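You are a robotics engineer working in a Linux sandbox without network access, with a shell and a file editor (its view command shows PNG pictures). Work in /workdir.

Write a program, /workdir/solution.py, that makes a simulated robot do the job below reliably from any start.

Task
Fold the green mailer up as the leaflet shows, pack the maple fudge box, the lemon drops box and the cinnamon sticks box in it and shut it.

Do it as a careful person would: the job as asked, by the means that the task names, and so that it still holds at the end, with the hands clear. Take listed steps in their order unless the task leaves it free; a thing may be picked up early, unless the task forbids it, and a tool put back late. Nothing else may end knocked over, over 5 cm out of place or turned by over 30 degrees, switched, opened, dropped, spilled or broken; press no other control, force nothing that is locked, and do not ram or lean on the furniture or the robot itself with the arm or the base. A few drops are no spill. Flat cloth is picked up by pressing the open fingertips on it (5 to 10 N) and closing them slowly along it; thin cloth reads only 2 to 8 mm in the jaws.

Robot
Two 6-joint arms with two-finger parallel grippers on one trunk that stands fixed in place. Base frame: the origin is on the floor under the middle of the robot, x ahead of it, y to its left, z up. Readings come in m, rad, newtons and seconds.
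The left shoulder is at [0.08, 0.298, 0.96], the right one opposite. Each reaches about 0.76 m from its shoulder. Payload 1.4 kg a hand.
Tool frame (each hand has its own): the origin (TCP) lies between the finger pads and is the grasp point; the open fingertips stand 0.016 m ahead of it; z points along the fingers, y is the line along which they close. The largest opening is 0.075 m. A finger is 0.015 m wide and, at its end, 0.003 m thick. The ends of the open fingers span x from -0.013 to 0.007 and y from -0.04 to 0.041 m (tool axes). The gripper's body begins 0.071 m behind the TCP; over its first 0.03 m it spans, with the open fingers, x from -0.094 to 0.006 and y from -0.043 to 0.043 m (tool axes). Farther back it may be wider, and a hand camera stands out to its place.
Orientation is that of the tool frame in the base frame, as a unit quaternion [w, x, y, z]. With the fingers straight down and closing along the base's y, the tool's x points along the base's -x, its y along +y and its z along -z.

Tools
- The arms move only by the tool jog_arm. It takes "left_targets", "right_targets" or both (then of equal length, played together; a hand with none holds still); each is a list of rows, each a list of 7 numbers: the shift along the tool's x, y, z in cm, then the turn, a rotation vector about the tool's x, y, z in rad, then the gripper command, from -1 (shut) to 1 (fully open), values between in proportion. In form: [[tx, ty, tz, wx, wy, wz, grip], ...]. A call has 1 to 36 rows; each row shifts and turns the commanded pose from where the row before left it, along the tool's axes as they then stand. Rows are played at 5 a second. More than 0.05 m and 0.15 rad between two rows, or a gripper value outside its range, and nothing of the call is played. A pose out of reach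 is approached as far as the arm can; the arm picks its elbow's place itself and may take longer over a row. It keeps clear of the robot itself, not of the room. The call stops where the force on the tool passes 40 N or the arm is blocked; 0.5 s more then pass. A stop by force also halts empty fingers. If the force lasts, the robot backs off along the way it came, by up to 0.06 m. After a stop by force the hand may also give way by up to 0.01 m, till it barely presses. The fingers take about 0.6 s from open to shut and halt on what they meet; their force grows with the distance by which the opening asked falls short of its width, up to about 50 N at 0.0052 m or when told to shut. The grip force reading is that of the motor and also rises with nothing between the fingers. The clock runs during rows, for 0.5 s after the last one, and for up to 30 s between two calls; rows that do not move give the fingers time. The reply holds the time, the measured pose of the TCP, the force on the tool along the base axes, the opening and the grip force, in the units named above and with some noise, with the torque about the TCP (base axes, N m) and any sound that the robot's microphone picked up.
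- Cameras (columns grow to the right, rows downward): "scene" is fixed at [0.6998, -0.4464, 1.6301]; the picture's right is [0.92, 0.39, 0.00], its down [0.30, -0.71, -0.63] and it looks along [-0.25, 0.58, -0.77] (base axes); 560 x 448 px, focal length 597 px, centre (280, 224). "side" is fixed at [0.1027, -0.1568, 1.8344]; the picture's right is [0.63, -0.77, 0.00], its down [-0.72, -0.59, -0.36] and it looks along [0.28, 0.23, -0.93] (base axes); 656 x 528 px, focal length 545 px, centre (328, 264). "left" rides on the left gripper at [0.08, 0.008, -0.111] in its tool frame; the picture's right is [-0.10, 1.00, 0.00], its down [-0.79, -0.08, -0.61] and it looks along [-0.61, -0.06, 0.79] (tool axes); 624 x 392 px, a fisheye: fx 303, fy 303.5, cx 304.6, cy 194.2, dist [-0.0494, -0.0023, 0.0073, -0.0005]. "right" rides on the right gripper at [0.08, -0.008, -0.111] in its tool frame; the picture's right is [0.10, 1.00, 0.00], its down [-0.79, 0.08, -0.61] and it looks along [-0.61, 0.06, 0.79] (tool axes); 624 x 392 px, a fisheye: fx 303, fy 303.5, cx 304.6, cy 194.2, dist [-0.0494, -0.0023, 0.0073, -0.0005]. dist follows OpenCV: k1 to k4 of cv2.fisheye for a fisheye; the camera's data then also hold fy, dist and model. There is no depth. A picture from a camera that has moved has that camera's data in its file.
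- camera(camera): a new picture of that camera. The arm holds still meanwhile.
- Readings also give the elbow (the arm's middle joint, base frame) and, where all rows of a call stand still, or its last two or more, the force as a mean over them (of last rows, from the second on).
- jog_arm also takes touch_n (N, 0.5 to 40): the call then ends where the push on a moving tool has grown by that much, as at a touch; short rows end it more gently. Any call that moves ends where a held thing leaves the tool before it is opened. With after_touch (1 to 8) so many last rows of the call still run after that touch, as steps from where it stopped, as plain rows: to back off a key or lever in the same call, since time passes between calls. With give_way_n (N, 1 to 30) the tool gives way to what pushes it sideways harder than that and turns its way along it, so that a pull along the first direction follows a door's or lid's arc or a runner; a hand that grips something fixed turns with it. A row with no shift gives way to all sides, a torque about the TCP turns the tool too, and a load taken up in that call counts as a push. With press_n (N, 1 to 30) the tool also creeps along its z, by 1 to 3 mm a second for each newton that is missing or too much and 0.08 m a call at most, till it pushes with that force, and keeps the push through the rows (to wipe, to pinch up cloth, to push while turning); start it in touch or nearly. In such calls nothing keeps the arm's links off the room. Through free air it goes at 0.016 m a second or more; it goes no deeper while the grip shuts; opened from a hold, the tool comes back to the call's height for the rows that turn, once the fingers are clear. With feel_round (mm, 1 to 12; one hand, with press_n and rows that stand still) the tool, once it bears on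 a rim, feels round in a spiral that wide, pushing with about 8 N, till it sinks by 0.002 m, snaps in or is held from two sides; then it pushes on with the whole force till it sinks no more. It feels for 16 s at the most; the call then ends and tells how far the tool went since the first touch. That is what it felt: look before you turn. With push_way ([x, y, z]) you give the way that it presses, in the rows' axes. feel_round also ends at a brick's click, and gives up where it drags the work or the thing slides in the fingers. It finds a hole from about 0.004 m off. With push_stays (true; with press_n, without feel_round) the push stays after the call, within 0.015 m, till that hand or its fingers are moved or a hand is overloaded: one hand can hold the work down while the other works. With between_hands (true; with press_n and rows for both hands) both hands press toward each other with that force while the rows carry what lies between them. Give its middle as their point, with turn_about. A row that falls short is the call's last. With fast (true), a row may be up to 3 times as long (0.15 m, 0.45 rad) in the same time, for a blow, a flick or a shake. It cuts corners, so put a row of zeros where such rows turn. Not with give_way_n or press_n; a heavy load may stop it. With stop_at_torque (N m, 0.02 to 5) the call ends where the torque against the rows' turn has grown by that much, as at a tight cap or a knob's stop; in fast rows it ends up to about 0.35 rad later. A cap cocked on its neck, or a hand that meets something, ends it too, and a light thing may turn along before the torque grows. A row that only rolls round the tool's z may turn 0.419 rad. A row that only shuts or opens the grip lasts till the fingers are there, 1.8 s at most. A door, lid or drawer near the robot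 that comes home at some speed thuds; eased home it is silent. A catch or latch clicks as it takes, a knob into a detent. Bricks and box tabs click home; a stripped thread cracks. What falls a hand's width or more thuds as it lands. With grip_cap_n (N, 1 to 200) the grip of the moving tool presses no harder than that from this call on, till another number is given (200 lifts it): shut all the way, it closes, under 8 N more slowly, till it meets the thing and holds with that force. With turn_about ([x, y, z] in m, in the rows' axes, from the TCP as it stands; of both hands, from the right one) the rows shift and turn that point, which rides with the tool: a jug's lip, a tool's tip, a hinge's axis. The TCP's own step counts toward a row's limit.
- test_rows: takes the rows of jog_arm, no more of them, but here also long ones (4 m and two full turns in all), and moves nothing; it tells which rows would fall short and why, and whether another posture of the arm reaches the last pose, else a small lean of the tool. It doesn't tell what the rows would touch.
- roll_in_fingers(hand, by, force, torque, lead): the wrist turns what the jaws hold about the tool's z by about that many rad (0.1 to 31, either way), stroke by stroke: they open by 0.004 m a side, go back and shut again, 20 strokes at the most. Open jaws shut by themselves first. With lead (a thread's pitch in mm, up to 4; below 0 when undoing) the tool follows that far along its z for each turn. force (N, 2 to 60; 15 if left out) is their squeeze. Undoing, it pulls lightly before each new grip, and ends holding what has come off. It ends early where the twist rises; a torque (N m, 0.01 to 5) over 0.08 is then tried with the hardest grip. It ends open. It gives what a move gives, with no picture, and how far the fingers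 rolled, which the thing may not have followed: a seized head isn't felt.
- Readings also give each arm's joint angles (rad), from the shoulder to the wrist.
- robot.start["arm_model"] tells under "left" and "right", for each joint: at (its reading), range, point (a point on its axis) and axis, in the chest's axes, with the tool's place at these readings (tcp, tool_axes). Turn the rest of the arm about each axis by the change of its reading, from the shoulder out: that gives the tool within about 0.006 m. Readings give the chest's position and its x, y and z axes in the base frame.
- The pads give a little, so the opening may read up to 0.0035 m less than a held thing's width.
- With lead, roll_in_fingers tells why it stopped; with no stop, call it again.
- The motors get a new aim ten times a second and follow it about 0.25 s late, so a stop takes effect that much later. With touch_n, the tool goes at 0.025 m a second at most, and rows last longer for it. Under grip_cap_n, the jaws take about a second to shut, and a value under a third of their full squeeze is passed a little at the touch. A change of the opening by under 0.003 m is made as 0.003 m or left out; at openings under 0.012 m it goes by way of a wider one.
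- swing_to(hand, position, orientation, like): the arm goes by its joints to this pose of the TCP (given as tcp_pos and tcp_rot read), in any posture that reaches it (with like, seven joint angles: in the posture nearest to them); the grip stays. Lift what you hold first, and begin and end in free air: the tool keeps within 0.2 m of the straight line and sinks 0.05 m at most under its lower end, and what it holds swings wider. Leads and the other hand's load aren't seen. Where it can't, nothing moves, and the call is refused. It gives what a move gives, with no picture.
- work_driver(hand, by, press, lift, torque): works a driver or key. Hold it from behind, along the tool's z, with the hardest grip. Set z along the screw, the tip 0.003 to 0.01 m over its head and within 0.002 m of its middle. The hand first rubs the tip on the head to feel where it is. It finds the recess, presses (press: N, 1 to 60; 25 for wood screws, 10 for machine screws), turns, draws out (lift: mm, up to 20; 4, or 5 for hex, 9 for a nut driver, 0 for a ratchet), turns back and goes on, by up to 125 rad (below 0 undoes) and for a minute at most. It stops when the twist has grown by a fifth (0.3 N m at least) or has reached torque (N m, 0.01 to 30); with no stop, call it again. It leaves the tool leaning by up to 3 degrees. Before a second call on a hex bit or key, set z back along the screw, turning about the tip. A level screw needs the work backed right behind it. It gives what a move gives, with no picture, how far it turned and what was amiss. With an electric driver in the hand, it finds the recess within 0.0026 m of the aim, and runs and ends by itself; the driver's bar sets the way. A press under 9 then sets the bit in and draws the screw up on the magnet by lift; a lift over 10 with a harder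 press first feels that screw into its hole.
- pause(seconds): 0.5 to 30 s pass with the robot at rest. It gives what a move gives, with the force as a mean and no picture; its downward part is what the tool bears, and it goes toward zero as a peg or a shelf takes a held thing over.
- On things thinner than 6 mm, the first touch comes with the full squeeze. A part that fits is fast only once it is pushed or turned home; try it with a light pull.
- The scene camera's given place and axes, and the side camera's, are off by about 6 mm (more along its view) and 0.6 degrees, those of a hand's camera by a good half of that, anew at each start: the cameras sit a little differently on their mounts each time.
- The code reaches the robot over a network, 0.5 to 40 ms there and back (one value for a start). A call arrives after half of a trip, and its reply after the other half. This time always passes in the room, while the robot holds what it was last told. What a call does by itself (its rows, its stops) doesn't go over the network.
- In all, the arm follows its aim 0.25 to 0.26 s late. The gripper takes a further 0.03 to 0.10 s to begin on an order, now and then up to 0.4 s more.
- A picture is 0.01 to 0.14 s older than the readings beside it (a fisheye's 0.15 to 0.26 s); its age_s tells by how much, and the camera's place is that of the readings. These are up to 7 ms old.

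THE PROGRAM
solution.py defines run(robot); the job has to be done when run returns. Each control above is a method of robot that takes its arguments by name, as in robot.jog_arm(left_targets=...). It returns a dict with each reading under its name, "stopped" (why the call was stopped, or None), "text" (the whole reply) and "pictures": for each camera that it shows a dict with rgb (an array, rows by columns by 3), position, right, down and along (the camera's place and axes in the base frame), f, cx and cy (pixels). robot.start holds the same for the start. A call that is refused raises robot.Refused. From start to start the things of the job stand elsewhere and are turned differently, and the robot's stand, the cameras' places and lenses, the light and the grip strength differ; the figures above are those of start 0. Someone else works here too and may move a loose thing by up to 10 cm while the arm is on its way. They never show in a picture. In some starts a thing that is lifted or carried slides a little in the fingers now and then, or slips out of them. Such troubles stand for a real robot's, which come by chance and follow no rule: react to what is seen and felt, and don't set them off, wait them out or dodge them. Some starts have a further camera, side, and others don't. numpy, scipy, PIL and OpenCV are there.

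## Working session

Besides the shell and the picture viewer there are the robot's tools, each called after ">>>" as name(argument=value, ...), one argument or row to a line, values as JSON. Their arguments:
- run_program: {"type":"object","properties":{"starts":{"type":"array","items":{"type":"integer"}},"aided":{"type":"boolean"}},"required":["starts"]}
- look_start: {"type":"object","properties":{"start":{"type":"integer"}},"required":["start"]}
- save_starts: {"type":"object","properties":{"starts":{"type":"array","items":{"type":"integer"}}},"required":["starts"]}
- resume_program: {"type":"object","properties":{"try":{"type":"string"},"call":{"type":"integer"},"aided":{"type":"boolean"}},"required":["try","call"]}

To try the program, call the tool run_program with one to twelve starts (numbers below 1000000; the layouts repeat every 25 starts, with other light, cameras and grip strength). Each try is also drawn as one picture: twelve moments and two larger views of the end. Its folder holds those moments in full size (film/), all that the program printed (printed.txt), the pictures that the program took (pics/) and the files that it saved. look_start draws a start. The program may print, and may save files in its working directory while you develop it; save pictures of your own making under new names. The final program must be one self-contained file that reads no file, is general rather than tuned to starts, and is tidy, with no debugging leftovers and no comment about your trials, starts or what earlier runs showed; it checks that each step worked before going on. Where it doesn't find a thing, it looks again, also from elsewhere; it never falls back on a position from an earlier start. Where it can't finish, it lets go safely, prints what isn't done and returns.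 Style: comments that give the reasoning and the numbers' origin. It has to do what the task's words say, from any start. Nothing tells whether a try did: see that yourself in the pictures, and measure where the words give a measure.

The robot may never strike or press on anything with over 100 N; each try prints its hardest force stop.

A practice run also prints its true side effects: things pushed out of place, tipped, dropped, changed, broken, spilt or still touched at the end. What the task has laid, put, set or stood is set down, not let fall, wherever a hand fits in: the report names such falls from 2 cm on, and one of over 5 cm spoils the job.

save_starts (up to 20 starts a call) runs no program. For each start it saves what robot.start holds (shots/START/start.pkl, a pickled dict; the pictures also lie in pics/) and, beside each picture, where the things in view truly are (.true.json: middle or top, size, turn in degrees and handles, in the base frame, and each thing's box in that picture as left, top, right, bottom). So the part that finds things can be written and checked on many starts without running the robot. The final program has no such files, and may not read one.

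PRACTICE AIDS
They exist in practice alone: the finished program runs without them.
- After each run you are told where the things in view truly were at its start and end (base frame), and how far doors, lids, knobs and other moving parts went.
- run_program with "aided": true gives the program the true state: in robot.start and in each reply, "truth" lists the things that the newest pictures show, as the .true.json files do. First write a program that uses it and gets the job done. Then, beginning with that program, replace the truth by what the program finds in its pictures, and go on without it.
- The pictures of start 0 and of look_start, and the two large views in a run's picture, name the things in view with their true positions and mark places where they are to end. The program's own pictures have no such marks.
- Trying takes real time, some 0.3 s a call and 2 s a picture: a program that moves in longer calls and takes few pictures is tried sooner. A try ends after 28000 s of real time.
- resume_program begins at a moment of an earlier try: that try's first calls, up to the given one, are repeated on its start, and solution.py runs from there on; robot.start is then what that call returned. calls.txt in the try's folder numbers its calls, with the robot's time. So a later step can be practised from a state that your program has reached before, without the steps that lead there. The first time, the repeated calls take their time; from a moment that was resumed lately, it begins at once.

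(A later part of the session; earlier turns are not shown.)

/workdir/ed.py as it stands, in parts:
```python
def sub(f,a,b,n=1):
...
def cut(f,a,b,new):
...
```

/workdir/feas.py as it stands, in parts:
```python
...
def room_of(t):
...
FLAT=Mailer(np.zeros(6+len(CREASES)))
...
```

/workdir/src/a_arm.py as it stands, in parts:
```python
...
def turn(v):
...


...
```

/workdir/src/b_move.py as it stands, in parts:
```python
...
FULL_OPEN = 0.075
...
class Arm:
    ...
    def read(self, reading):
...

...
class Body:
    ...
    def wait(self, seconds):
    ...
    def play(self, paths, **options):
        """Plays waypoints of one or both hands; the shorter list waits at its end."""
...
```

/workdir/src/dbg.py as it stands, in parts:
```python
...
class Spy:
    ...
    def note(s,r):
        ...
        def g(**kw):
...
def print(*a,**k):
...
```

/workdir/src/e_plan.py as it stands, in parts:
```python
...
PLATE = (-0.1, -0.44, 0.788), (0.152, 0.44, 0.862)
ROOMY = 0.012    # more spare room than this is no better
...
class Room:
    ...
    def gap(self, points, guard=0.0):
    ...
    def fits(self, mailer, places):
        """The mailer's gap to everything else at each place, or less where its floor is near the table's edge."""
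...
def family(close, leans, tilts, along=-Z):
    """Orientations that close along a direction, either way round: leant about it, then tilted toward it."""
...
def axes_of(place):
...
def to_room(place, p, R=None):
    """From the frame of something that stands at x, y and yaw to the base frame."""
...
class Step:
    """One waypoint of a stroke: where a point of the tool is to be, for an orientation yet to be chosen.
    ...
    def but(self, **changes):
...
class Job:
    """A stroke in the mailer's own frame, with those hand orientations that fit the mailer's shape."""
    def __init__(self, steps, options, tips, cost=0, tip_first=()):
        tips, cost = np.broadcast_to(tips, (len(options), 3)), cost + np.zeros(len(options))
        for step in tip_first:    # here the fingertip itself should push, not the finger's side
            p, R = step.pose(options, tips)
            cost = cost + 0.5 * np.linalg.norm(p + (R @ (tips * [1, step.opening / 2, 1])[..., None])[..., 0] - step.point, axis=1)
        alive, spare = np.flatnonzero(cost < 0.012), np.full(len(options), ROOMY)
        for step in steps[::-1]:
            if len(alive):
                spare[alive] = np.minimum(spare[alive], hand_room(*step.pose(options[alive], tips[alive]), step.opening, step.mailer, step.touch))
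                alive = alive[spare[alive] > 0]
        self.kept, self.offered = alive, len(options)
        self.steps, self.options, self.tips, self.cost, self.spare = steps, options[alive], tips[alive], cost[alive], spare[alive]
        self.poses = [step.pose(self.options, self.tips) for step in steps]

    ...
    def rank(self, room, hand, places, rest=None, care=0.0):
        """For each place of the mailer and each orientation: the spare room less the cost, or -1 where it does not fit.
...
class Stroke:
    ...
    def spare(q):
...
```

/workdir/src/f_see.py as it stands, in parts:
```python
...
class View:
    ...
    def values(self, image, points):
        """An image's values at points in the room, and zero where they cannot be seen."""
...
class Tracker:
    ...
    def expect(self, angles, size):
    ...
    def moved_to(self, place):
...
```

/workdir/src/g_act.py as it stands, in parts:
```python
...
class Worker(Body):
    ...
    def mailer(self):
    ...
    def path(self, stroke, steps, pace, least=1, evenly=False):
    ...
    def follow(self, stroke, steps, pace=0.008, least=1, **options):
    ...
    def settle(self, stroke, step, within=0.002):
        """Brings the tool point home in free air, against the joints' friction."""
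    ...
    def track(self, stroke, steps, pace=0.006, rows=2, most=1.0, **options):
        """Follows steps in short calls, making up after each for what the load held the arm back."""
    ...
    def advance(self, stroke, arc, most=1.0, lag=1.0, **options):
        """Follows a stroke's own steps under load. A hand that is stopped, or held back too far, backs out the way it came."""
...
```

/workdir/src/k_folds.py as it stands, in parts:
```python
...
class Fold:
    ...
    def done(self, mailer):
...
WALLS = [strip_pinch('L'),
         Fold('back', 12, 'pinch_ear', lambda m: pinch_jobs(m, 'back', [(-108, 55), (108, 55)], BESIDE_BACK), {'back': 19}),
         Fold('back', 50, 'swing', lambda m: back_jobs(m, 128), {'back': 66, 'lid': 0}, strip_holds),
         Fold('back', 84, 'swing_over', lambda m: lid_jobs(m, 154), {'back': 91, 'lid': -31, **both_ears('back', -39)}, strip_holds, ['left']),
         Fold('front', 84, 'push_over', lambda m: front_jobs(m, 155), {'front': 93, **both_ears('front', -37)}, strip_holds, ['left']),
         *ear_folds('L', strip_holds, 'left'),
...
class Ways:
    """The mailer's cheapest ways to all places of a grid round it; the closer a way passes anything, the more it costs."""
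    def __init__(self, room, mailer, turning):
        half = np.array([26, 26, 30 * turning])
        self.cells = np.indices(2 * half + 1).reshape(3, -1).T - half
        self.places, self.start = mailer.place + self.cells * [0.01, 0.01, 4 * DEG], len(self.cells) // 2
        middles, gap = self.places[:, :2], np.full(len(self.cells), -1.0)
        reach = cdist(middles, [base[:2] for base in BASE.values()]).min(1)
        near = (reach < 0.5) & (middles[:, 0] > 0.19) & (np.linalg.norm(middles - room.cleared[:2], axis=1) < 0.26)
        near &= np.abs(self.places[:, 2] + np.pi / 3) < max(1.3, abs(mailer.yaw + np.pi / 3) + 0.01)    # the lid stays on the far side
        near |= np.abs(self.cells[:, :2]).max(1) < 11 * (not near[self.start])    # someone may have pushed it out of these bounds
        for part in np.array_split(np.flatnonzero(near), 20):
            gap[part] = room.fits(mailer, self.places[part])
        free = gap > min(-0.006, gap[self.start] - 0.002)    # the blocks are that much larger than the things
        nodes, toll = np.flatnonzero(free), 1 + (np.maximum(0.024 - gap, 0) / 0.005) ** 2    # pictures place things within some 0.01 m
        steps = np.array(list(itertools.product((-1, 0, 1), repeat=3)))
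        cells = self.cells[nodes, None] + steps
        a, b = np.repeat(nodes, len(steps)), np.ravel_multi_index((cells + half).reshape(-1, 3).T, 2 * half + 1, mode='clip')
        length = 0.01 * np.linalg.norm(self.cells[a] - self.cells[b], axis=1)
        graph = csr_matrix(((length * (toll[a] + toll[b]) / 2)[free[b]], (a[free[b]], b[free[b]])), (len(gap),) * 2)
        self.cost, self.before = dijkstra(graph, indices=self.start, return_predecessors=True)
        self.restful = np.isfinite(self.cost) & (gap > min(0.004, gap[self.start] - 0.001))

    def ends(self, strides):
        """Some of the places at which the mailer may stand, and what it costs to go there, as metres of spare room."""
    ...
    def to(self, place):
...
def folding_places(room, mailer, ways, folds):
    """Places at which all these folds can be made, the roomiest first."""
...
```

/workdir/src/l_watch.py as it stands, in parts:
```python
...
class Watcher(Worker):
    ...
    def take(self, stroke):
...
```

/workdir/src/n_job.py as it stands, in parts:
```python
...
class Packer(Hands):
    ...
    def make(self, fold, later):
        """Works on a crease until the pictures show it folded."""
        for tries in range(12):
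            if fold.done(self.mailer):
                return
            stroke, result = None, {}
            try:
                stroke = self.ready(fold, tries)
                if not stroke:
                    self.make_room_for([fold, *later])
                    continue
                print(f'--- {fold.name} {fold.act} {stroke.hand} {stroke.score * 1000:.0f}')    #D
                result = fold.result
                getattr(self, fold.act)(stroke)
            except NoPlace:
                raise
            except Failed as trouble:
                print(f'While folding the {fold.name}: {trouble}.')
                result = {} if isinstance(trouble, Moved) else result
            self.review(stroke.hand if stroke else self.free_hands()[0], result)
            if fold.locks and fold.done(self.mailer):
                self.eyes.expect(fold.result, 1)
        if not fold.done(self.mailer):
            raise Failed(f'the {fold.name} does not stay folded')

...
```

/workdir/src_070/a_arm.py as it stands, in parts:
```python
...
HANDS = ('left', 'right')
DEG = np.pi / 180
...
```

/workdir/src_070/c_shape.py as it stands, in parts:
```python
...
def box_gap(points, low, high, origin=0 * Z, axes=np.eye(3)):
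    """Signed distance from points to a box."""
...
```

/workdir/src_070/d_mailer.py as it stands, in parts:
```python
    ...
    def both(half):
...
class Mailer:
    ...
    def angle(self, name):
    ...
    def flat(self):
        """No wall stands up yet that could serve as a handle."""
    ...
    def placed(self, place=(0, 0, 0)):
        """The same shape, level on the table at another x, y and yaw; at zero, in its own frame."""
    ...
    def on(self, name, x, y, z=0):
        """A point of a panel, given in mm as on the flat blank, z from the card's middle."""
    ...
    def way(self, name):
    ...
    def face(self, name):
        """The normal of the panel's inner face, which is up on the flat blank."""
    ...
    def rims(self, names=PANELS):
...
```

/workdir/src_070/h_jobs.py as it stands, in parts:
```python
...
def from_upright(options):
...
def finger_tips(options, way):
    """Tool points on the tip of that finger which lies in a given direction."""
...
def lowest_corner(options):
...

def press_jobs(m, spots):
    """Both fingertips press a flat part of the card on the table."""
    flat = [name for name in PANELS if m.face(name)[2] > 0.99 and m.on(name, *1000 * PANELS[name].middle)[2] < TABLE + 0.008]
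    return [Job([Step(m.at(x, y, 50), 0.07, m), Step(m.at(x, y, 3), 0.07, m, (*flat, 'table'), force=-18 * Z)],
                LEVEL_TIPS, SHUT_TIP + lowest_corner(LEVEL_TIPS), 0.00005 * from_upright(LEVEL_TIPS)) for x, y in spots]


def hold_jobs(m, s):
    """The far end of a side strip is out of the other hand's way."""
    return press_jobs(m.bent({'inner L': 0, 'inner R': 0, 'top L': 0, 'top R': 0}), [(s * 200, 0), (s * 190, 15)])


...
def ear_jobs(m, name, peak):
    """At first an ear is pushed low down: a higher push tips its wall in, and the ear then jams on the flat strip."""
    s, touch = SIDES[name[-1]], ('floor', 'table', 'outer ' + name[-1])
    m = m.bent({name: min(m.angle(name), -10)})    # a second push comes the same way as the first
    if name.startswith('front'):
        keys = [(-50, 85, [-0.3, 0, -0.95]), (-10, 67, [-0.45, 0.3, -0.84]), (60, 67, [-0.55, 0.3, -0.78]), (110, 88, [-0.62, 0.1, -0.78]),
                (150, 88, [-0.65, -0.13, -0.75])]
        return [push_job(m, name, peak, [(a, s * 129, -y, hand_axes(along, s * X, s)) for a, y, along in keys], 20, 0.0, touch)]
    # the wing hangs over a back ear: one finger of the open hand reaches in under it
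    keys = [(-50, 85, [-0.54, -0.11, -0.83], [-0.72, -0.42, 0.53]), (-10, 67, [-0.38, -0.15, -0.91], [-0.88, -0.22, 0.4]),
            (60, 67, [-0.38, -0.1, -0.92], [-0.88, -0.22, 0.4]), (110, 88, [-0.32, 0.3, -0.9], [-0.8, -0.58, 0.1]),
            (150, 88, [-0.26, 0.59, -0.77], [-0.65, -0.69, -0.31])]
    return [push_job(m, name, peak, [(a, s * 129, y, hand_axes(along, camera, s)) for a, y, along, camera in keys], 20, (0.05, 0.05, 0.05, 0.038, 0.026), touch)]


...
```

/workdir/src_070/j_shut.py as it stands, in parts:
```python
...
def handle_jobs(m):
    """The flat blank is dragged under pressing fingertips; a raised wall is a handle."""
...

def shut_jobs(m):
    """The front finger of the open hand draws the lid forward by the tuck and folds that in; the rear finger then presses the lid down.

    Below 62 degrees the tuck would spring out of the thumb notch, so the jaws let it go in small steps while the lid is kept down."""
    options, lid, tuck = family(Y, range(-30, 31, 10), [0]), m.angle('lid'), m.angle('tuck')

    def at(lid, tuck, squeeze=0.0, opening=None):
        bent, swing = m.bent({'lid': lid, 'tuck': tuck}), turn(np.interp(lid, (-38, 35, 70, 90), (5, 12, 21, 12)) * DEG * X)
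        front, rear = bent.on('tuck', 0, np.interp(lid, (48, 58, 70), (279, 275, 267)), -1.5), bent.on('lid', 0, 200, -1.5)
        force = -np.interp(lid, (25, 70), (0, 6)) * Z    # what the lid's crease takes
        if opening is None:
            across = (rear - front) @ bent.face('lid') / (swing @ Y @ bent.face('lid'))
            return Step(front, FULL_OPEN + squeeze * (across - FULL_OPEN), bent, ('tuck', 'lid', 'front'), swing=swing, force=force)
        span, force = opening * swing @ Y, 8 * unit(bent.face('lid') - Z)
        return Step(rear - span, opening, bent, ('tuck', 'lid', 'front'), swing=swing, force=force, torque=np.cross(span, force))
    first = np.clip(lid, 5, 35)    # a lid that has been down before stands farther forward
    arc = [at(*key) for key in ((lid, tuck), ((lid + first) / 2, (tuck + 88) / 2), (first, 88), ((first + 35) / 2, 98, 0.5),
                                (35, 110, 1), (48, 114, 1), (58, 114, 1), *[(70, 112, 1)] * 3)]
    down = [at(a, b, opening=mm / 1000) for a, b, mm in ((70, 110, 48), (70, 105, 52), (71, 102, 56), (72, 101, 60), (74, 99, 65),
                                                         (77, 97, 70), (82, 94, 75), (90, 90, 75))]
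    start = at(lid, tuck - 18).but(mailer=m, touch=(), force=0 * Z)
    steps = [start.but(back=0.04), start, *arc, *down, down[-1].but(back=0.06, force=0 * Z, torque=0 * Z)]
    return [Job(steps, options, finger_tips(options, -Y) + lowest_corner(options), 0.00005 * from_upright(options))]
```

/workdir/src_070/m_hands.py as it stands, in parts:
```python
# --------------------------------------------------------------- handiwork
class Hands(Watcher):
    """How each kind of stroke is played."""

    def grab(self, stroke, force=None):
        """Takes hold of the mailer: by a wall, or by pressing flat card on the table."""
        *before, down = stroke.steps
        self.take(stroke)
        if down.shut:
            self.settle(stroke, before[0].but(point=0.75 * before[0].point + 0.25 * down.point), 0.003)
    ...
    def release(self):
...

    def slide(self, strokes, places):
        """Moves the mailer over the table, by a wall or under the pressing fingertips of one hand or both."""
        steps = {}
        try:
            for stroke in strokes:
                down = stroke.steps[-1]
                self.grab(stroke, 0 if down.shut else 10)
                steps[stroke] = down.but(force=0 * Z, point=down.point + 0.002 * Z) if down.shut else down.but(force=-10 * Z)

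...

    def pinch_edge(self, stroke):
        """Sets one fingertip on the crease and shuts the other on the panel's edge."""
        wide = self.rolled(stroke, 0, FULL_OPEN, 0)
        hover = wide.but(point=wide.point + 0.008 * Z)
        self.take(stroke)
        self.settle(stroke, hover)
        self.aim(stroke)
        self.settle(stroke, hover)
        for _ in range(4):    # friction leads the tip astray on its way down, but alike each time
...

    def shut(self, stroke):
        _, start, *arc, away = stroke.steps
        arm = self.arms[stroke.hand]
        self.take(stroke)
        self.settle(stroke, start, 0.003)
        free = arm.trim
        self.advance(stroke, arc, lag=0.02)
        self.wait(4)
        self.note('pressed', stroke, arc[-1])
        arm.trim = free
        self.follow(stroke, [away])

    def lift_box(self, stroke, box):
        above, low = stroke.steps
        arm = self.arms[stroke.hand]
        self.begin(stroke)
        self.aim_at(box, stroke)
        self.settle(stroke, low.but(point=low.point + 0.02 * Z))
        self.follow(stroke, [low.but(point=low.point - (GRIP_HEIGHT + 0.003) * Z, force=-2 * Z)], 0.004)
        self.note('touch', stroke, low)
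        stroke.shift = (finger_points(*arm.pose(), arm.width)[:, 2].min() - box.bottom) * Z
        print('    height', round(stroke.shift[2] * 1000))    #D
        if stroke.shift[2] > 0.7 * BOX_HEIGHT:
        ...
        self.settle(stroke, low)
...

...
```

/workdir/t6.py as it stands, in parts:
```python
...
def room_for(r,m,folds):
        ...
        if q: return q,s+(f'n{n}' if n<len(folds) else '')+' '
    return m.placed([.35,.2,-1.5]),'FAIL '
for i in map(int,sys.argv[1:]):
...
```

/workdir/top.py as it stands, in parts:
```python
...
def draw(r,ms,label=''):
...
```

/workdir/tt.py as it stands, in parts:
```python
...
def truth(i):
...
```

```bash
cd /workdir && python - <<'E'
from ed import *
sub('k_folds.py',"free = gap > min(-0.006, gap[self.start] - 0.002)    # the blocks are that much larger than the things","free = gap > min(-0.012, gap[self.start] - 0.002)    # the blocks are nearly that much larger than the things")
# flat drag
cut('m_hands.py',"    def slide(self, strokes, places):","    def pinch_edge(",'''    def drag(self, grips, places):
        """Takes hands that hold something, each by a step of its stroke, along the places that it is to pass."""
        def go(places):
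            paths = {stroke.hand: [] for stroke in grips}
            for stroke, step in grips.items():
                at, heading = to_room(stroke.place, step.point) - self.miss(stroke, step), 0 * Z
                for stroke.place in places:
                    ahead = (to_room(stroke.place, step.point) - at) * [1, 1, 0]
                    at, heading = at + ahead, ahead / max(np.linalg.norm(ahead), 0.004) if ahead.any() else heading
                    # unless the table's friction is made up for, it tips the soft wrist, and the fingers dig in
                    friction = -TABLE_FRICTION * step.force[2] * heading @ axes_of(stroke.place)
                    paths[stroke.hand] += self.path(stroke, [step.but(force=step.force + friction)], 1)[-1:]
            return self.play(paths)
        went = go([*places, places[-1]])
        for _ in range(5):    # the joints' friction holds the arms back, too
            misses = {stroke: self.miss(stroke, step) * [1, 1, 0] for stroke, step in grips.items()}
            for stroke, step in grips.items():    #D
                self.note('slid', stroke, step)    #D
            if not went or max(map(np.linalg.norm, misses.values())) < 0.004:
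                break
            for stroke, miss in misses.items():
                stroke.shift = np.clip(stroke.shift + 0.6 * miss, -0.025, 0.025)
            went = go([places[-1]] * 2)

    def slide(self, strokes, places):
        """Moves the mailer over the table, by a wall or under the pressing fingertips of one hand or both."""
        grips = {}
        try:
            for stroke in strokes:
                down = stroke.steps[-1]
                self.grab(stroke, 0 if down.shut else DRAG_PRESS)
                grips[stroke] = down.but(force=0 * Z, point=down.point + 0.002 * Z) if down.shut else down.but(force=-DRAG_PRESS * Z)
            self.drag(grips, places)
            self.eyes.moved_to(places[-1] - np.mean([self.miss(*pair) for pair in grips.items()], 0) * [1, 1, 0])
        finally:
            for stroke in grips:
                self.holder, stroke.shift = stroke, -self.miss(stroke, stroke.steps[-1])
                self.release()

''')
sub('m_hands.py',"class Hands(Watcher):","""TABLE_FRICTION, DRAG_PRESS = 0.45, 7    # card on the table, measured by dragging; a lighter press (N) is lost in the joints' friction


class Hands(Watcher):""")
sub('h_jobs.py',"Step(m.at(x, y, 50), 0.07, m), Step(m.at(x, y, 3)","Step(m.at(x, y, hover), 0.07, m), Step(m.at(x, y, 3)")
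sub('h_jobs.py',"def press_jobs(m, spots):","def press_jobs(m, spots, hover=50):")
sub('h_jobs.py','''    """The far end of a side strip is out of the other hand's way."""''','''    """The far end of a side strip is out of the other hand's way. On a tipped blank, it stands high."""''')
sub('h_jobs.py',"[(s * 200, 0), (s * 190, 15)])","[(s * 200, 0), (s * 190, 15)], 80)")
sub('h_jobs.py',"m = m.bent({name: min(m.angle(name), -10)})    # a second push comes the same way as the first","m = m.bent({name: min(m.angle(name), -38)})    # as its wall's fold left it; a second push comes the same way")
sub('e_plan.py','''        alive, spare = np.flatnonzero(cost < 0.012), np.full(len(options), ROOMY)''','''        alive, spare = np.flatnonzero(cost < 0.012), np.full(len(options), ROOMY)''')
sub('e_plan.py','''                alive = alive[spare[alive] > 0]
        self.kept''','''                alive = alive[spare[alive] > -0.003]
        alive = alive[spare[alive] > min(0, spare[alive].max(initial=-1) - 0.002)]    # if none is clear of the card, it may be grazed
        self.kept''')
sub('n_job.py',"""            if fold.locks and fold.done(self.mailer):
                self.eyes.expect(fold.result, 1)
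""","""            if fold.done(self.mailer):    # what a fold does to the other creases is surer than a poor view of them
                others = {name: angle for name, angle in result.items() if 'ear' in name != fold.name and abs(self.mailer.angle(name) - angle) > 12}
                self.eyes.expect(*((fold.result, 1) if fold.locks else (others, 4)))
""")
# lid
s=open('src/j_shut.py').read(); s=s[:s.index('def shut_jobs(m):')]+'''def tucked(m):
    """From 58 degrees on, the tuck flap is behind the front wall and holds the lid."""
    return m.angle('lid') > 58 and m.angle('tuck') > 80


def shut_jobs(m):
    """The front finger of the open hand draws the lid forward by the tuck and folds that in; the rear finger then presses the lid down.

    Early on, the tuck would spring out of the thumb notch, so the jaws let it go in small steps while the lid is kept down."""
    options, lid, tuck = family(Y, range(-30, 31, 10), [0]), m.angle('lid'), m.angle('tuck')

    def at(lid, tuck, squeeze=0.0, opening=None, press=0.0):
        bent, swing = m.bent({'lid': lid, 'tuck': tuck}), turn(np.interp(lid, (-38, 35, 70, 90), (5, 12, 21, 12)) * DEG * X)
        front, rear = bent.on('tuck', 0, np.interp(lid, (48, 58, 70), (279, 275, 267)), -1.5), bent.on('lid', 0, 200, -1.5)
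        if opening is None:
            across = (rear - front) @ bent.face('lid') / (swing @ Y @ bent.face('lid'))
            return Step(front, FULL_OPEN + squeeze * (across - FULL_OPEN), bent, ('tuck', 'lid', 'front'), swing=swing, force=-press * Z)
        return Step(rear - opening * swing @ Y, opening, bent, ('tuck', 'lid', 'front'), swing=swing)
    down = [at(a, b, opening=mm / 1000) for a, b, mm in ((72, 108, 48), (73, 104, 52), (74, 102, 56), (75, 100, 60), (77, 98, 65),
                                                         (80, 96, 70), (85, 93, 75), (90, 90, 75))]
    down.append(down[-1].but(aside=-0.009 * Z, mailer=None))    # card and arm give; the lid is to come to its stop
    if tucked(m):
        start = at(min(lid, 85) - 10, tuck, opening=FULL_OPEN).but(mailer=m, touch=())
        arc = [at(a, 90, opening=FULL_OPEN) for a in np.linspace(min(lid, 85), 90, 3)] + down[-1:]
    else:
        first = np.clip(lid, 5, 35)    # a lid that has been down before stands farther forward
        start = at(lid, tuck - 18).but(mailer=m, touch=())
        arc = [at(a, b, squeeze, press=press) for a, b, squeeze, press in (
            (lid, tuck, 0, 0), ((lid + first) / 2, (tuck + 88) / 2, 0, 0), (first, 88, 0, 0), ((first + 35) / 2, 98, 0.5, 0),
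            (35, 110, 1, 1), (48, 114, 1, 3), (58, 114, 1, 4), (70, 112, 1, 4), (71, 112, 1, 2), (72, 112, 1, 0))] + down
    steps = [start.but(back=0.04), start, *arc, down[-2].but(back=0.06)]
    return [Job(steps, options, finger_tips(options, -Y) + lowest_corner(options), 0.00005 * from_upright(options))]
'''
open('src/j_shut.py','w').write(s)
cut('m_hands.py',"    def shut(self, stroke):","    def lift_box(",'''    def shut(self, stroke):
        _, start, *arc, away = stroke.steps
        arm = self.arms[stroke.hand]
        self.take(stroke)
        self.settle(stroke, start, 0.003)
        free = arm.trim
        self.advance(stroke, arc[:-12], lag=0.02)
        for step in [*arc[-12:], arc[-1], arc[-1]]:    # once the tuck is folded, backing out would pull the lid open
            went = self.track(stroke, [step], 0.008)
            self.note('arc', stroke, step)
            if not went:
                break
        self.wait(4)
        self.note('pressed', stroke, arc[-1])
        arm.trim = free
        self.follow(stroke, [away])

''')
E
grep -n "def most_press\|def wrist_lever" -A4 src/*.py | grep -v b_move | head; OMP_NUM_THREADS=1 PH=FA python t6.py 2; cat t36.py | cut -c1-200
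```

```text
src/a_arm.py:106:def wrist_lever(hand, q):
src/a_arm.py-107-    """The longest lever that an upright force at the fingertips has on a wrist joint."""
src/a_arm.py-108-    p, R, at, axes = forward(hand, q)
src/a_arm.py-109-    return np.abs(np.cross(axes, (p + 0.016 * R[..., 2])[..., None, :] - at)[..., 3:, 2]).max(-1)
src/a_arm.py-110-
--
2 (0.24,0.21,-25) | F (0.32,0.17,7)R+L,g9 l12l2l12 2s | A FAIL l12 FAIL ? (0.31,0.16,-102)L,g9n5 r0l9l8l-1l-3l10l10 (0.33,0.26,-70)L,g23 l7 34s
from lib import *
w=fromck('66:33','D3')
for L in (-38,22,35,54):
    m=w.mailer.placed().bent({'lid':L})
    J=shut_jobs(m); print(L,len(J[0].kept),(J[0].spare*1000).round(),[round(s.opening*1000) for s in J[0].steps]); 
    if L==-38:
        for s in J[0].steps: print((s.point*1000-[0,0,750]).round(),s.force.round(1))
    q,a,_=best_pair(w.room,J,None,w.mailer.place); print(q,a and a.hand)
```

```bash
cd /workdir && cat > t43.py <<'E'
from top import *
i,p=2,(0.32,0.17,7)
r=room_of(truth(i)); m=FLAT.placed(np.array(p)*[1,1,DEG]).bent({'front':73,'inner R':22}); W=Ways(r,m,True)
P,c=W.ends(2); print(i,{round(y/DEG):int((P[:,2]==y).sum()) for y in np.unique(P[:,2])})
jobs=[j for j in handle_jobs(m.placed()) if len(j.kept)]; ims=[]
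for n in (5,3,1):
  for q in itertools.islice(folding_places(r,m,W,WALLS[:n]),2):
    way=W.to(q); g=r.fits(m,way); k=g.argmin(); mm=m.placed(way[k]); print(n,(q*[1,1,1/DEG]).round(2),(g*1000).round(),(way[k]*[1,1,1/DEG]).round(2))
    print('   ',{n:round(1000*box_gap(mm.rims(),b[2],b[3],b[0],b[1]).min()) for n,b in r.blocks.items()},round(1000*box_gap(mm.rims(),*PLATE).min()))
    print('   ',(np.max([j.rank(r,h,way).max(1) for j in jobs for h in HANDS],0)*1000).clip(-9).round())
    ims.append(draw(r,[m,mm,m.placed(q)],str(n)))
if ims: cv2.imwrite('v/s.png',np.hstack(ims[:3])[...,::-1])
E
OMP_NUM_THREADS=1 python t43.py; OMP_NUM_THREADS=1 python t36.py | tail -5
```

```text
2 {-97: 5, -89: 10, -81: 2, -1: 1, 7: 15}
5 [0.28 0.25 -97] [30 17 9 6 2 -4 -4 -6 -6 -7 -2 -4 0 -1 -3 -2 0 1 3 6 10 13 16 19 21 20 14 7] [0.31 0.15 -29]
    {'board': -6, 'maple fudge': 63, 'lemon drops': -7, 'cinnamon sticks': -4, 'leaflet': -7} -3
    [12 12 12 12 12 12 12 12 12 12 11 11 10 10 10 8 7 4 -3 -1 2 -2 -9 -9 -9 -9 -2 4]
5 [0.28 0.23 -97] [30 17 9 6 2 -4 -4 -6 -6 -7 -2 -4 0 -1 -3 -2 0 1 3 6 10 13 16 19 22 20 8] [0.31 0.15 -29]
    {'board': -6, 'maple fudge': 63, 'lemon drops': -7, 'cinnamon sticks': -4, 'leaflet': -7} -3
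    [12 12 12 12 12 12 12 12 12 12 11 11 10 10 10 8 7 4 -3 -1 2 -2 -9 -9 -9 -9 3]
3 [0.28 0.25 -97] [30 17 9 6 2 -4 -4 -6 -6 -7 -2 -4 0 -1 -3 -2 0 1 3 6 10 13 16 19 21 20 14 7] [0.31 0.15 -29]
    {'board': -6, 'maple fudge': 63, 'lemon drops': -7, 'cinnamon sticks': -4, 'leaflet': -7} -3
    [12 12 12 12 12 12 12 12 12 12 11 11 10 10 10 8 7 4 -3 -1 2 -2 -9 -9 -9 -9 -2 4]
3 [0.28 0.23 -97] [30 17 9 6 2 -4 -4 -6 -6 -7 -2 -4 0 -1 -3 -2 0 1 3 6 10 13 16 19 22 20 8] [0.31 0.15 -29]
    {'board': -6, 'maple fudge': 63, 'lemon drops': -7, 'cinnamon sticks': -4, 'leaflet': -7} -3
    [12 12 12 12 12 12 12 12 12 12 11 11 10 10 10 8 7 4 -3 -1 2 -2 -9 -9 -9 -9 3]
1 [0.28 0.23 -97] [30 17 9 6 2 -4 -4 -6 -6 -7 -2 -4 0 -1 -3 -2 0 1 3 6 10 13 16 19 22 20 8] [0.31 0.15 -29]
    {'board': -6, 'maple fudge': 63, 'lemon drops': -7, 'cinnamon sticks': -4, 'leaflet': -7} -3
    [12 12 12 12 12 12 12 12 12 12 11 11 10 10 10 8 7 4 -3 -1 2 -2 -9 -9 -9 -9 3]
1 [0.28 0.25 -97] [30 17 9 6 2 -4 -4 -6 -6 -7 -2 -4 0 -1 -3 -2 0 1 3 6 10 13 16 19 21 20 14 7] [0.31 0.15 -29]
    {'board': -6, 'maple fudge': 63, 'lemon drops': -7, 'cinnamon sticks': -4, 'leaflet': -7} -3
    [12 12 12 12 12 12 12 12 12 12 11 11 10 10 10 8 7 4 -3 -1 2 -2 -9 -9 -9 -9 -2 4]
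0.012 left
35 14 [12 12 12 12 12 11 1 1 11 12 12 12 12 12] [75, 75, 75, 75, 75, 61, 45, 47, 47, 44, 46, 47, 48, 52, 56, 60, 65, 70, 75, 75, 75, 75]
0.012 left
54 14 [12 12 12 12 12 11 1 1 11 12 12 12 12 12] [75, 75, 75, 75, 75, 61, 45, 47, 47, 44, 46, 47, 48, 52, 56, 60, 65, 70, 75, 75, 75, 75]
0.012 left
```

```bash
cd /workdir && python - <<'E'
from ed import *
sub('k_folds.py',"""        free = gap > min(-0.012""","""        if not mailer.flat() and mailer.angle('outer L') < 80:    # the front wall is the only handle, and a hand needs room before the trunk
            gap = np.minimum(gap, to_room(self.places[:, None], np.array([[-0.05, -0.074, 0], [0.05, -0.074, 0]]))[..., 0].max(1) - 0.218)
        free = gap > min(-0.012""")
sub('k_folds.py',"np.full(len(self.cells), -1.0)","np.full(len(self.cells), -9.0)")
sub('./t6.py',"return m.placed([.35,.2,-1.5]),'FAIL '","return m,'FAIL '")
E
export OMP_NUM_THREADS=1 PH=FABCD; (python t6.py 2 13 18 19 3 > a.txt 2>&1 &  python t6.py 4 9 11 20 5  > b.txt 2>&1; wait); cat a.txt b.txt | sed 's/l-0l-[0-9]l1[0-9]l[0-9]*l/../'
```

```text
2 (0.24,0.21,-25) | F (0.32,0.17,7)R+L,g9 l12l2l12 3s | A FAIL  FAIL ? (0.28,0.27,-105)L,L,L,g-9n3 l0r10l9l-2 (0.34,0.13,-105)L,g10n3 l-0l-3l10l10 (0.32,0.25,-73)L,g19 l7 28s | B (0.32,0.21,-81)L,g12 r2r3r3 4s | C (0.28,0.13,-61)L,g34r4r6l5 18s | D (0.30,0.13,-93)L,g38 r11l1r6l10 15s
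13 (0.28,0.19,-17) | F (0.32,0.17,-1)R+L,g16 l12l2l12 3s | A (0.32,0.21,-97)L,g4n5 l12l9r10l9l7 (0.34,0.09,-97)L,g20 ..3 12s | B (0.36,0.17,-89)L,g20 r2r4r7 4s | C (0.32,0.09,-49)L,g63r4r6l4 23s | D (0.34,0.09,-73)L,g66 l11l9r6l9 16s
18 (0.29,0.15,-52) | F (0.33,0.11,-52)L,g7 l5l2r-1 1s | A (0.33,0.15,-92)L,g14 l12l9r10l9l8..7 8s | B (0.35,0.15,-84)L,g56 r2r4r7 5s | C (0.31,0.15,-44)R,g49r4r4l4 20s | D (0.37,0.09,-68)L,g61 l11l9r-1l9 19s
19 (0.28,0.17,-41) | F (0.32,0.15,-1)R+L,g8 l12l2l12 4s | A (0.30,0.23,-105)L,L,g1n5 l8l8r10l9l6 (0.34,0.07,-97)L,g9 l-0l-3l1l1l1 13s | B (0.34,0.15,-89)L,g20 r2r4r7 4s | C (0.30,0.15,-49)L,g46r4r6l4 22s | D (0.30,0.15,-89)R,g49 r11l6r6l10 20s
3 (0.32,0.23,-44) | F (0.33,0.22,-44)L,g-5 l2l2l12 1s | A (0.33,0.22,-92)L,g1 l12l9r10l9l8..7 9s | B (0.35,0.20,-84)L,g42 r2r4r7 5s | C (0.35,0.08,-4)L,g20r4l4l4 20s | D (0.37,0.08,-68)L,g22 l11l9r-1l9 16s
4 (0.42,-0.14,-80) | F (0.36,-0.00,-80)R,g16 l2l2r12 1s | A (0.34,0.02,-104)L,g28 l12l9r10l9l11..7 10s | B (0.36,0.02,-88)L,g34 r2r4r7 7s | C r4r6r6 20s | D (0.34,0.02,-72)L,g22 l11l9r6l9 12s
9 (0.32,0.04,-82) | F (0.33,0.26,-82)L,g13 l1l2l12 2s | A (0.31,0.12,-114)L,g16 l12l9r10l9l8..7 11s | B (0.35,0.12,-90)L,g63 r2r4r7 6s | C (0.31,0.08,-90)L,g97r4r6r6 42s | D  r11l6r6l9 23s
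11 (0.43,-0.18,-81) | F (0.36,0.04,-81)R,g-0 l0l2r10 1s | A (0.34,0.04,-105)R,g30 l12l9r10l9l11..7 8s | B (0.36,0.04,-89)L,g37 r2r4r7 6s | C r4r6r6 16s | D (0.34,0.04,-73)L,g28 l11l9r6l9 10s
20 (0.32,0.16,-16) | F (0.33,0.15,-16)L,g0 l12l2l10 1s | A (0.33,0.13,-88)L,g9 l12l9r10l9l8..5 7s | B (0.33,0.13,-80)L,g46 r2r4r7 5s | C (0.33,0.13,-60)L,g83r4r4l4 16s | D (0.33,0.13,-92)L,g87 r11l6r6l10 20s
5 (0.31,0.15,-65) | F (0.32,0.14,-65)L,g-4 l9l2l12 1s | A (0.34,0.14,-89)L,g2 l12l7r10l9l8l-2l-3l12l10l3 8s | B (0.34,0.14,-81)L,g46 r2r4r7 6s | C (0.34,0.14,-61)L,g94r4r4l4 18s | D (0.36,0.10,-69)L,g96 l11l9r6l9 18s
```

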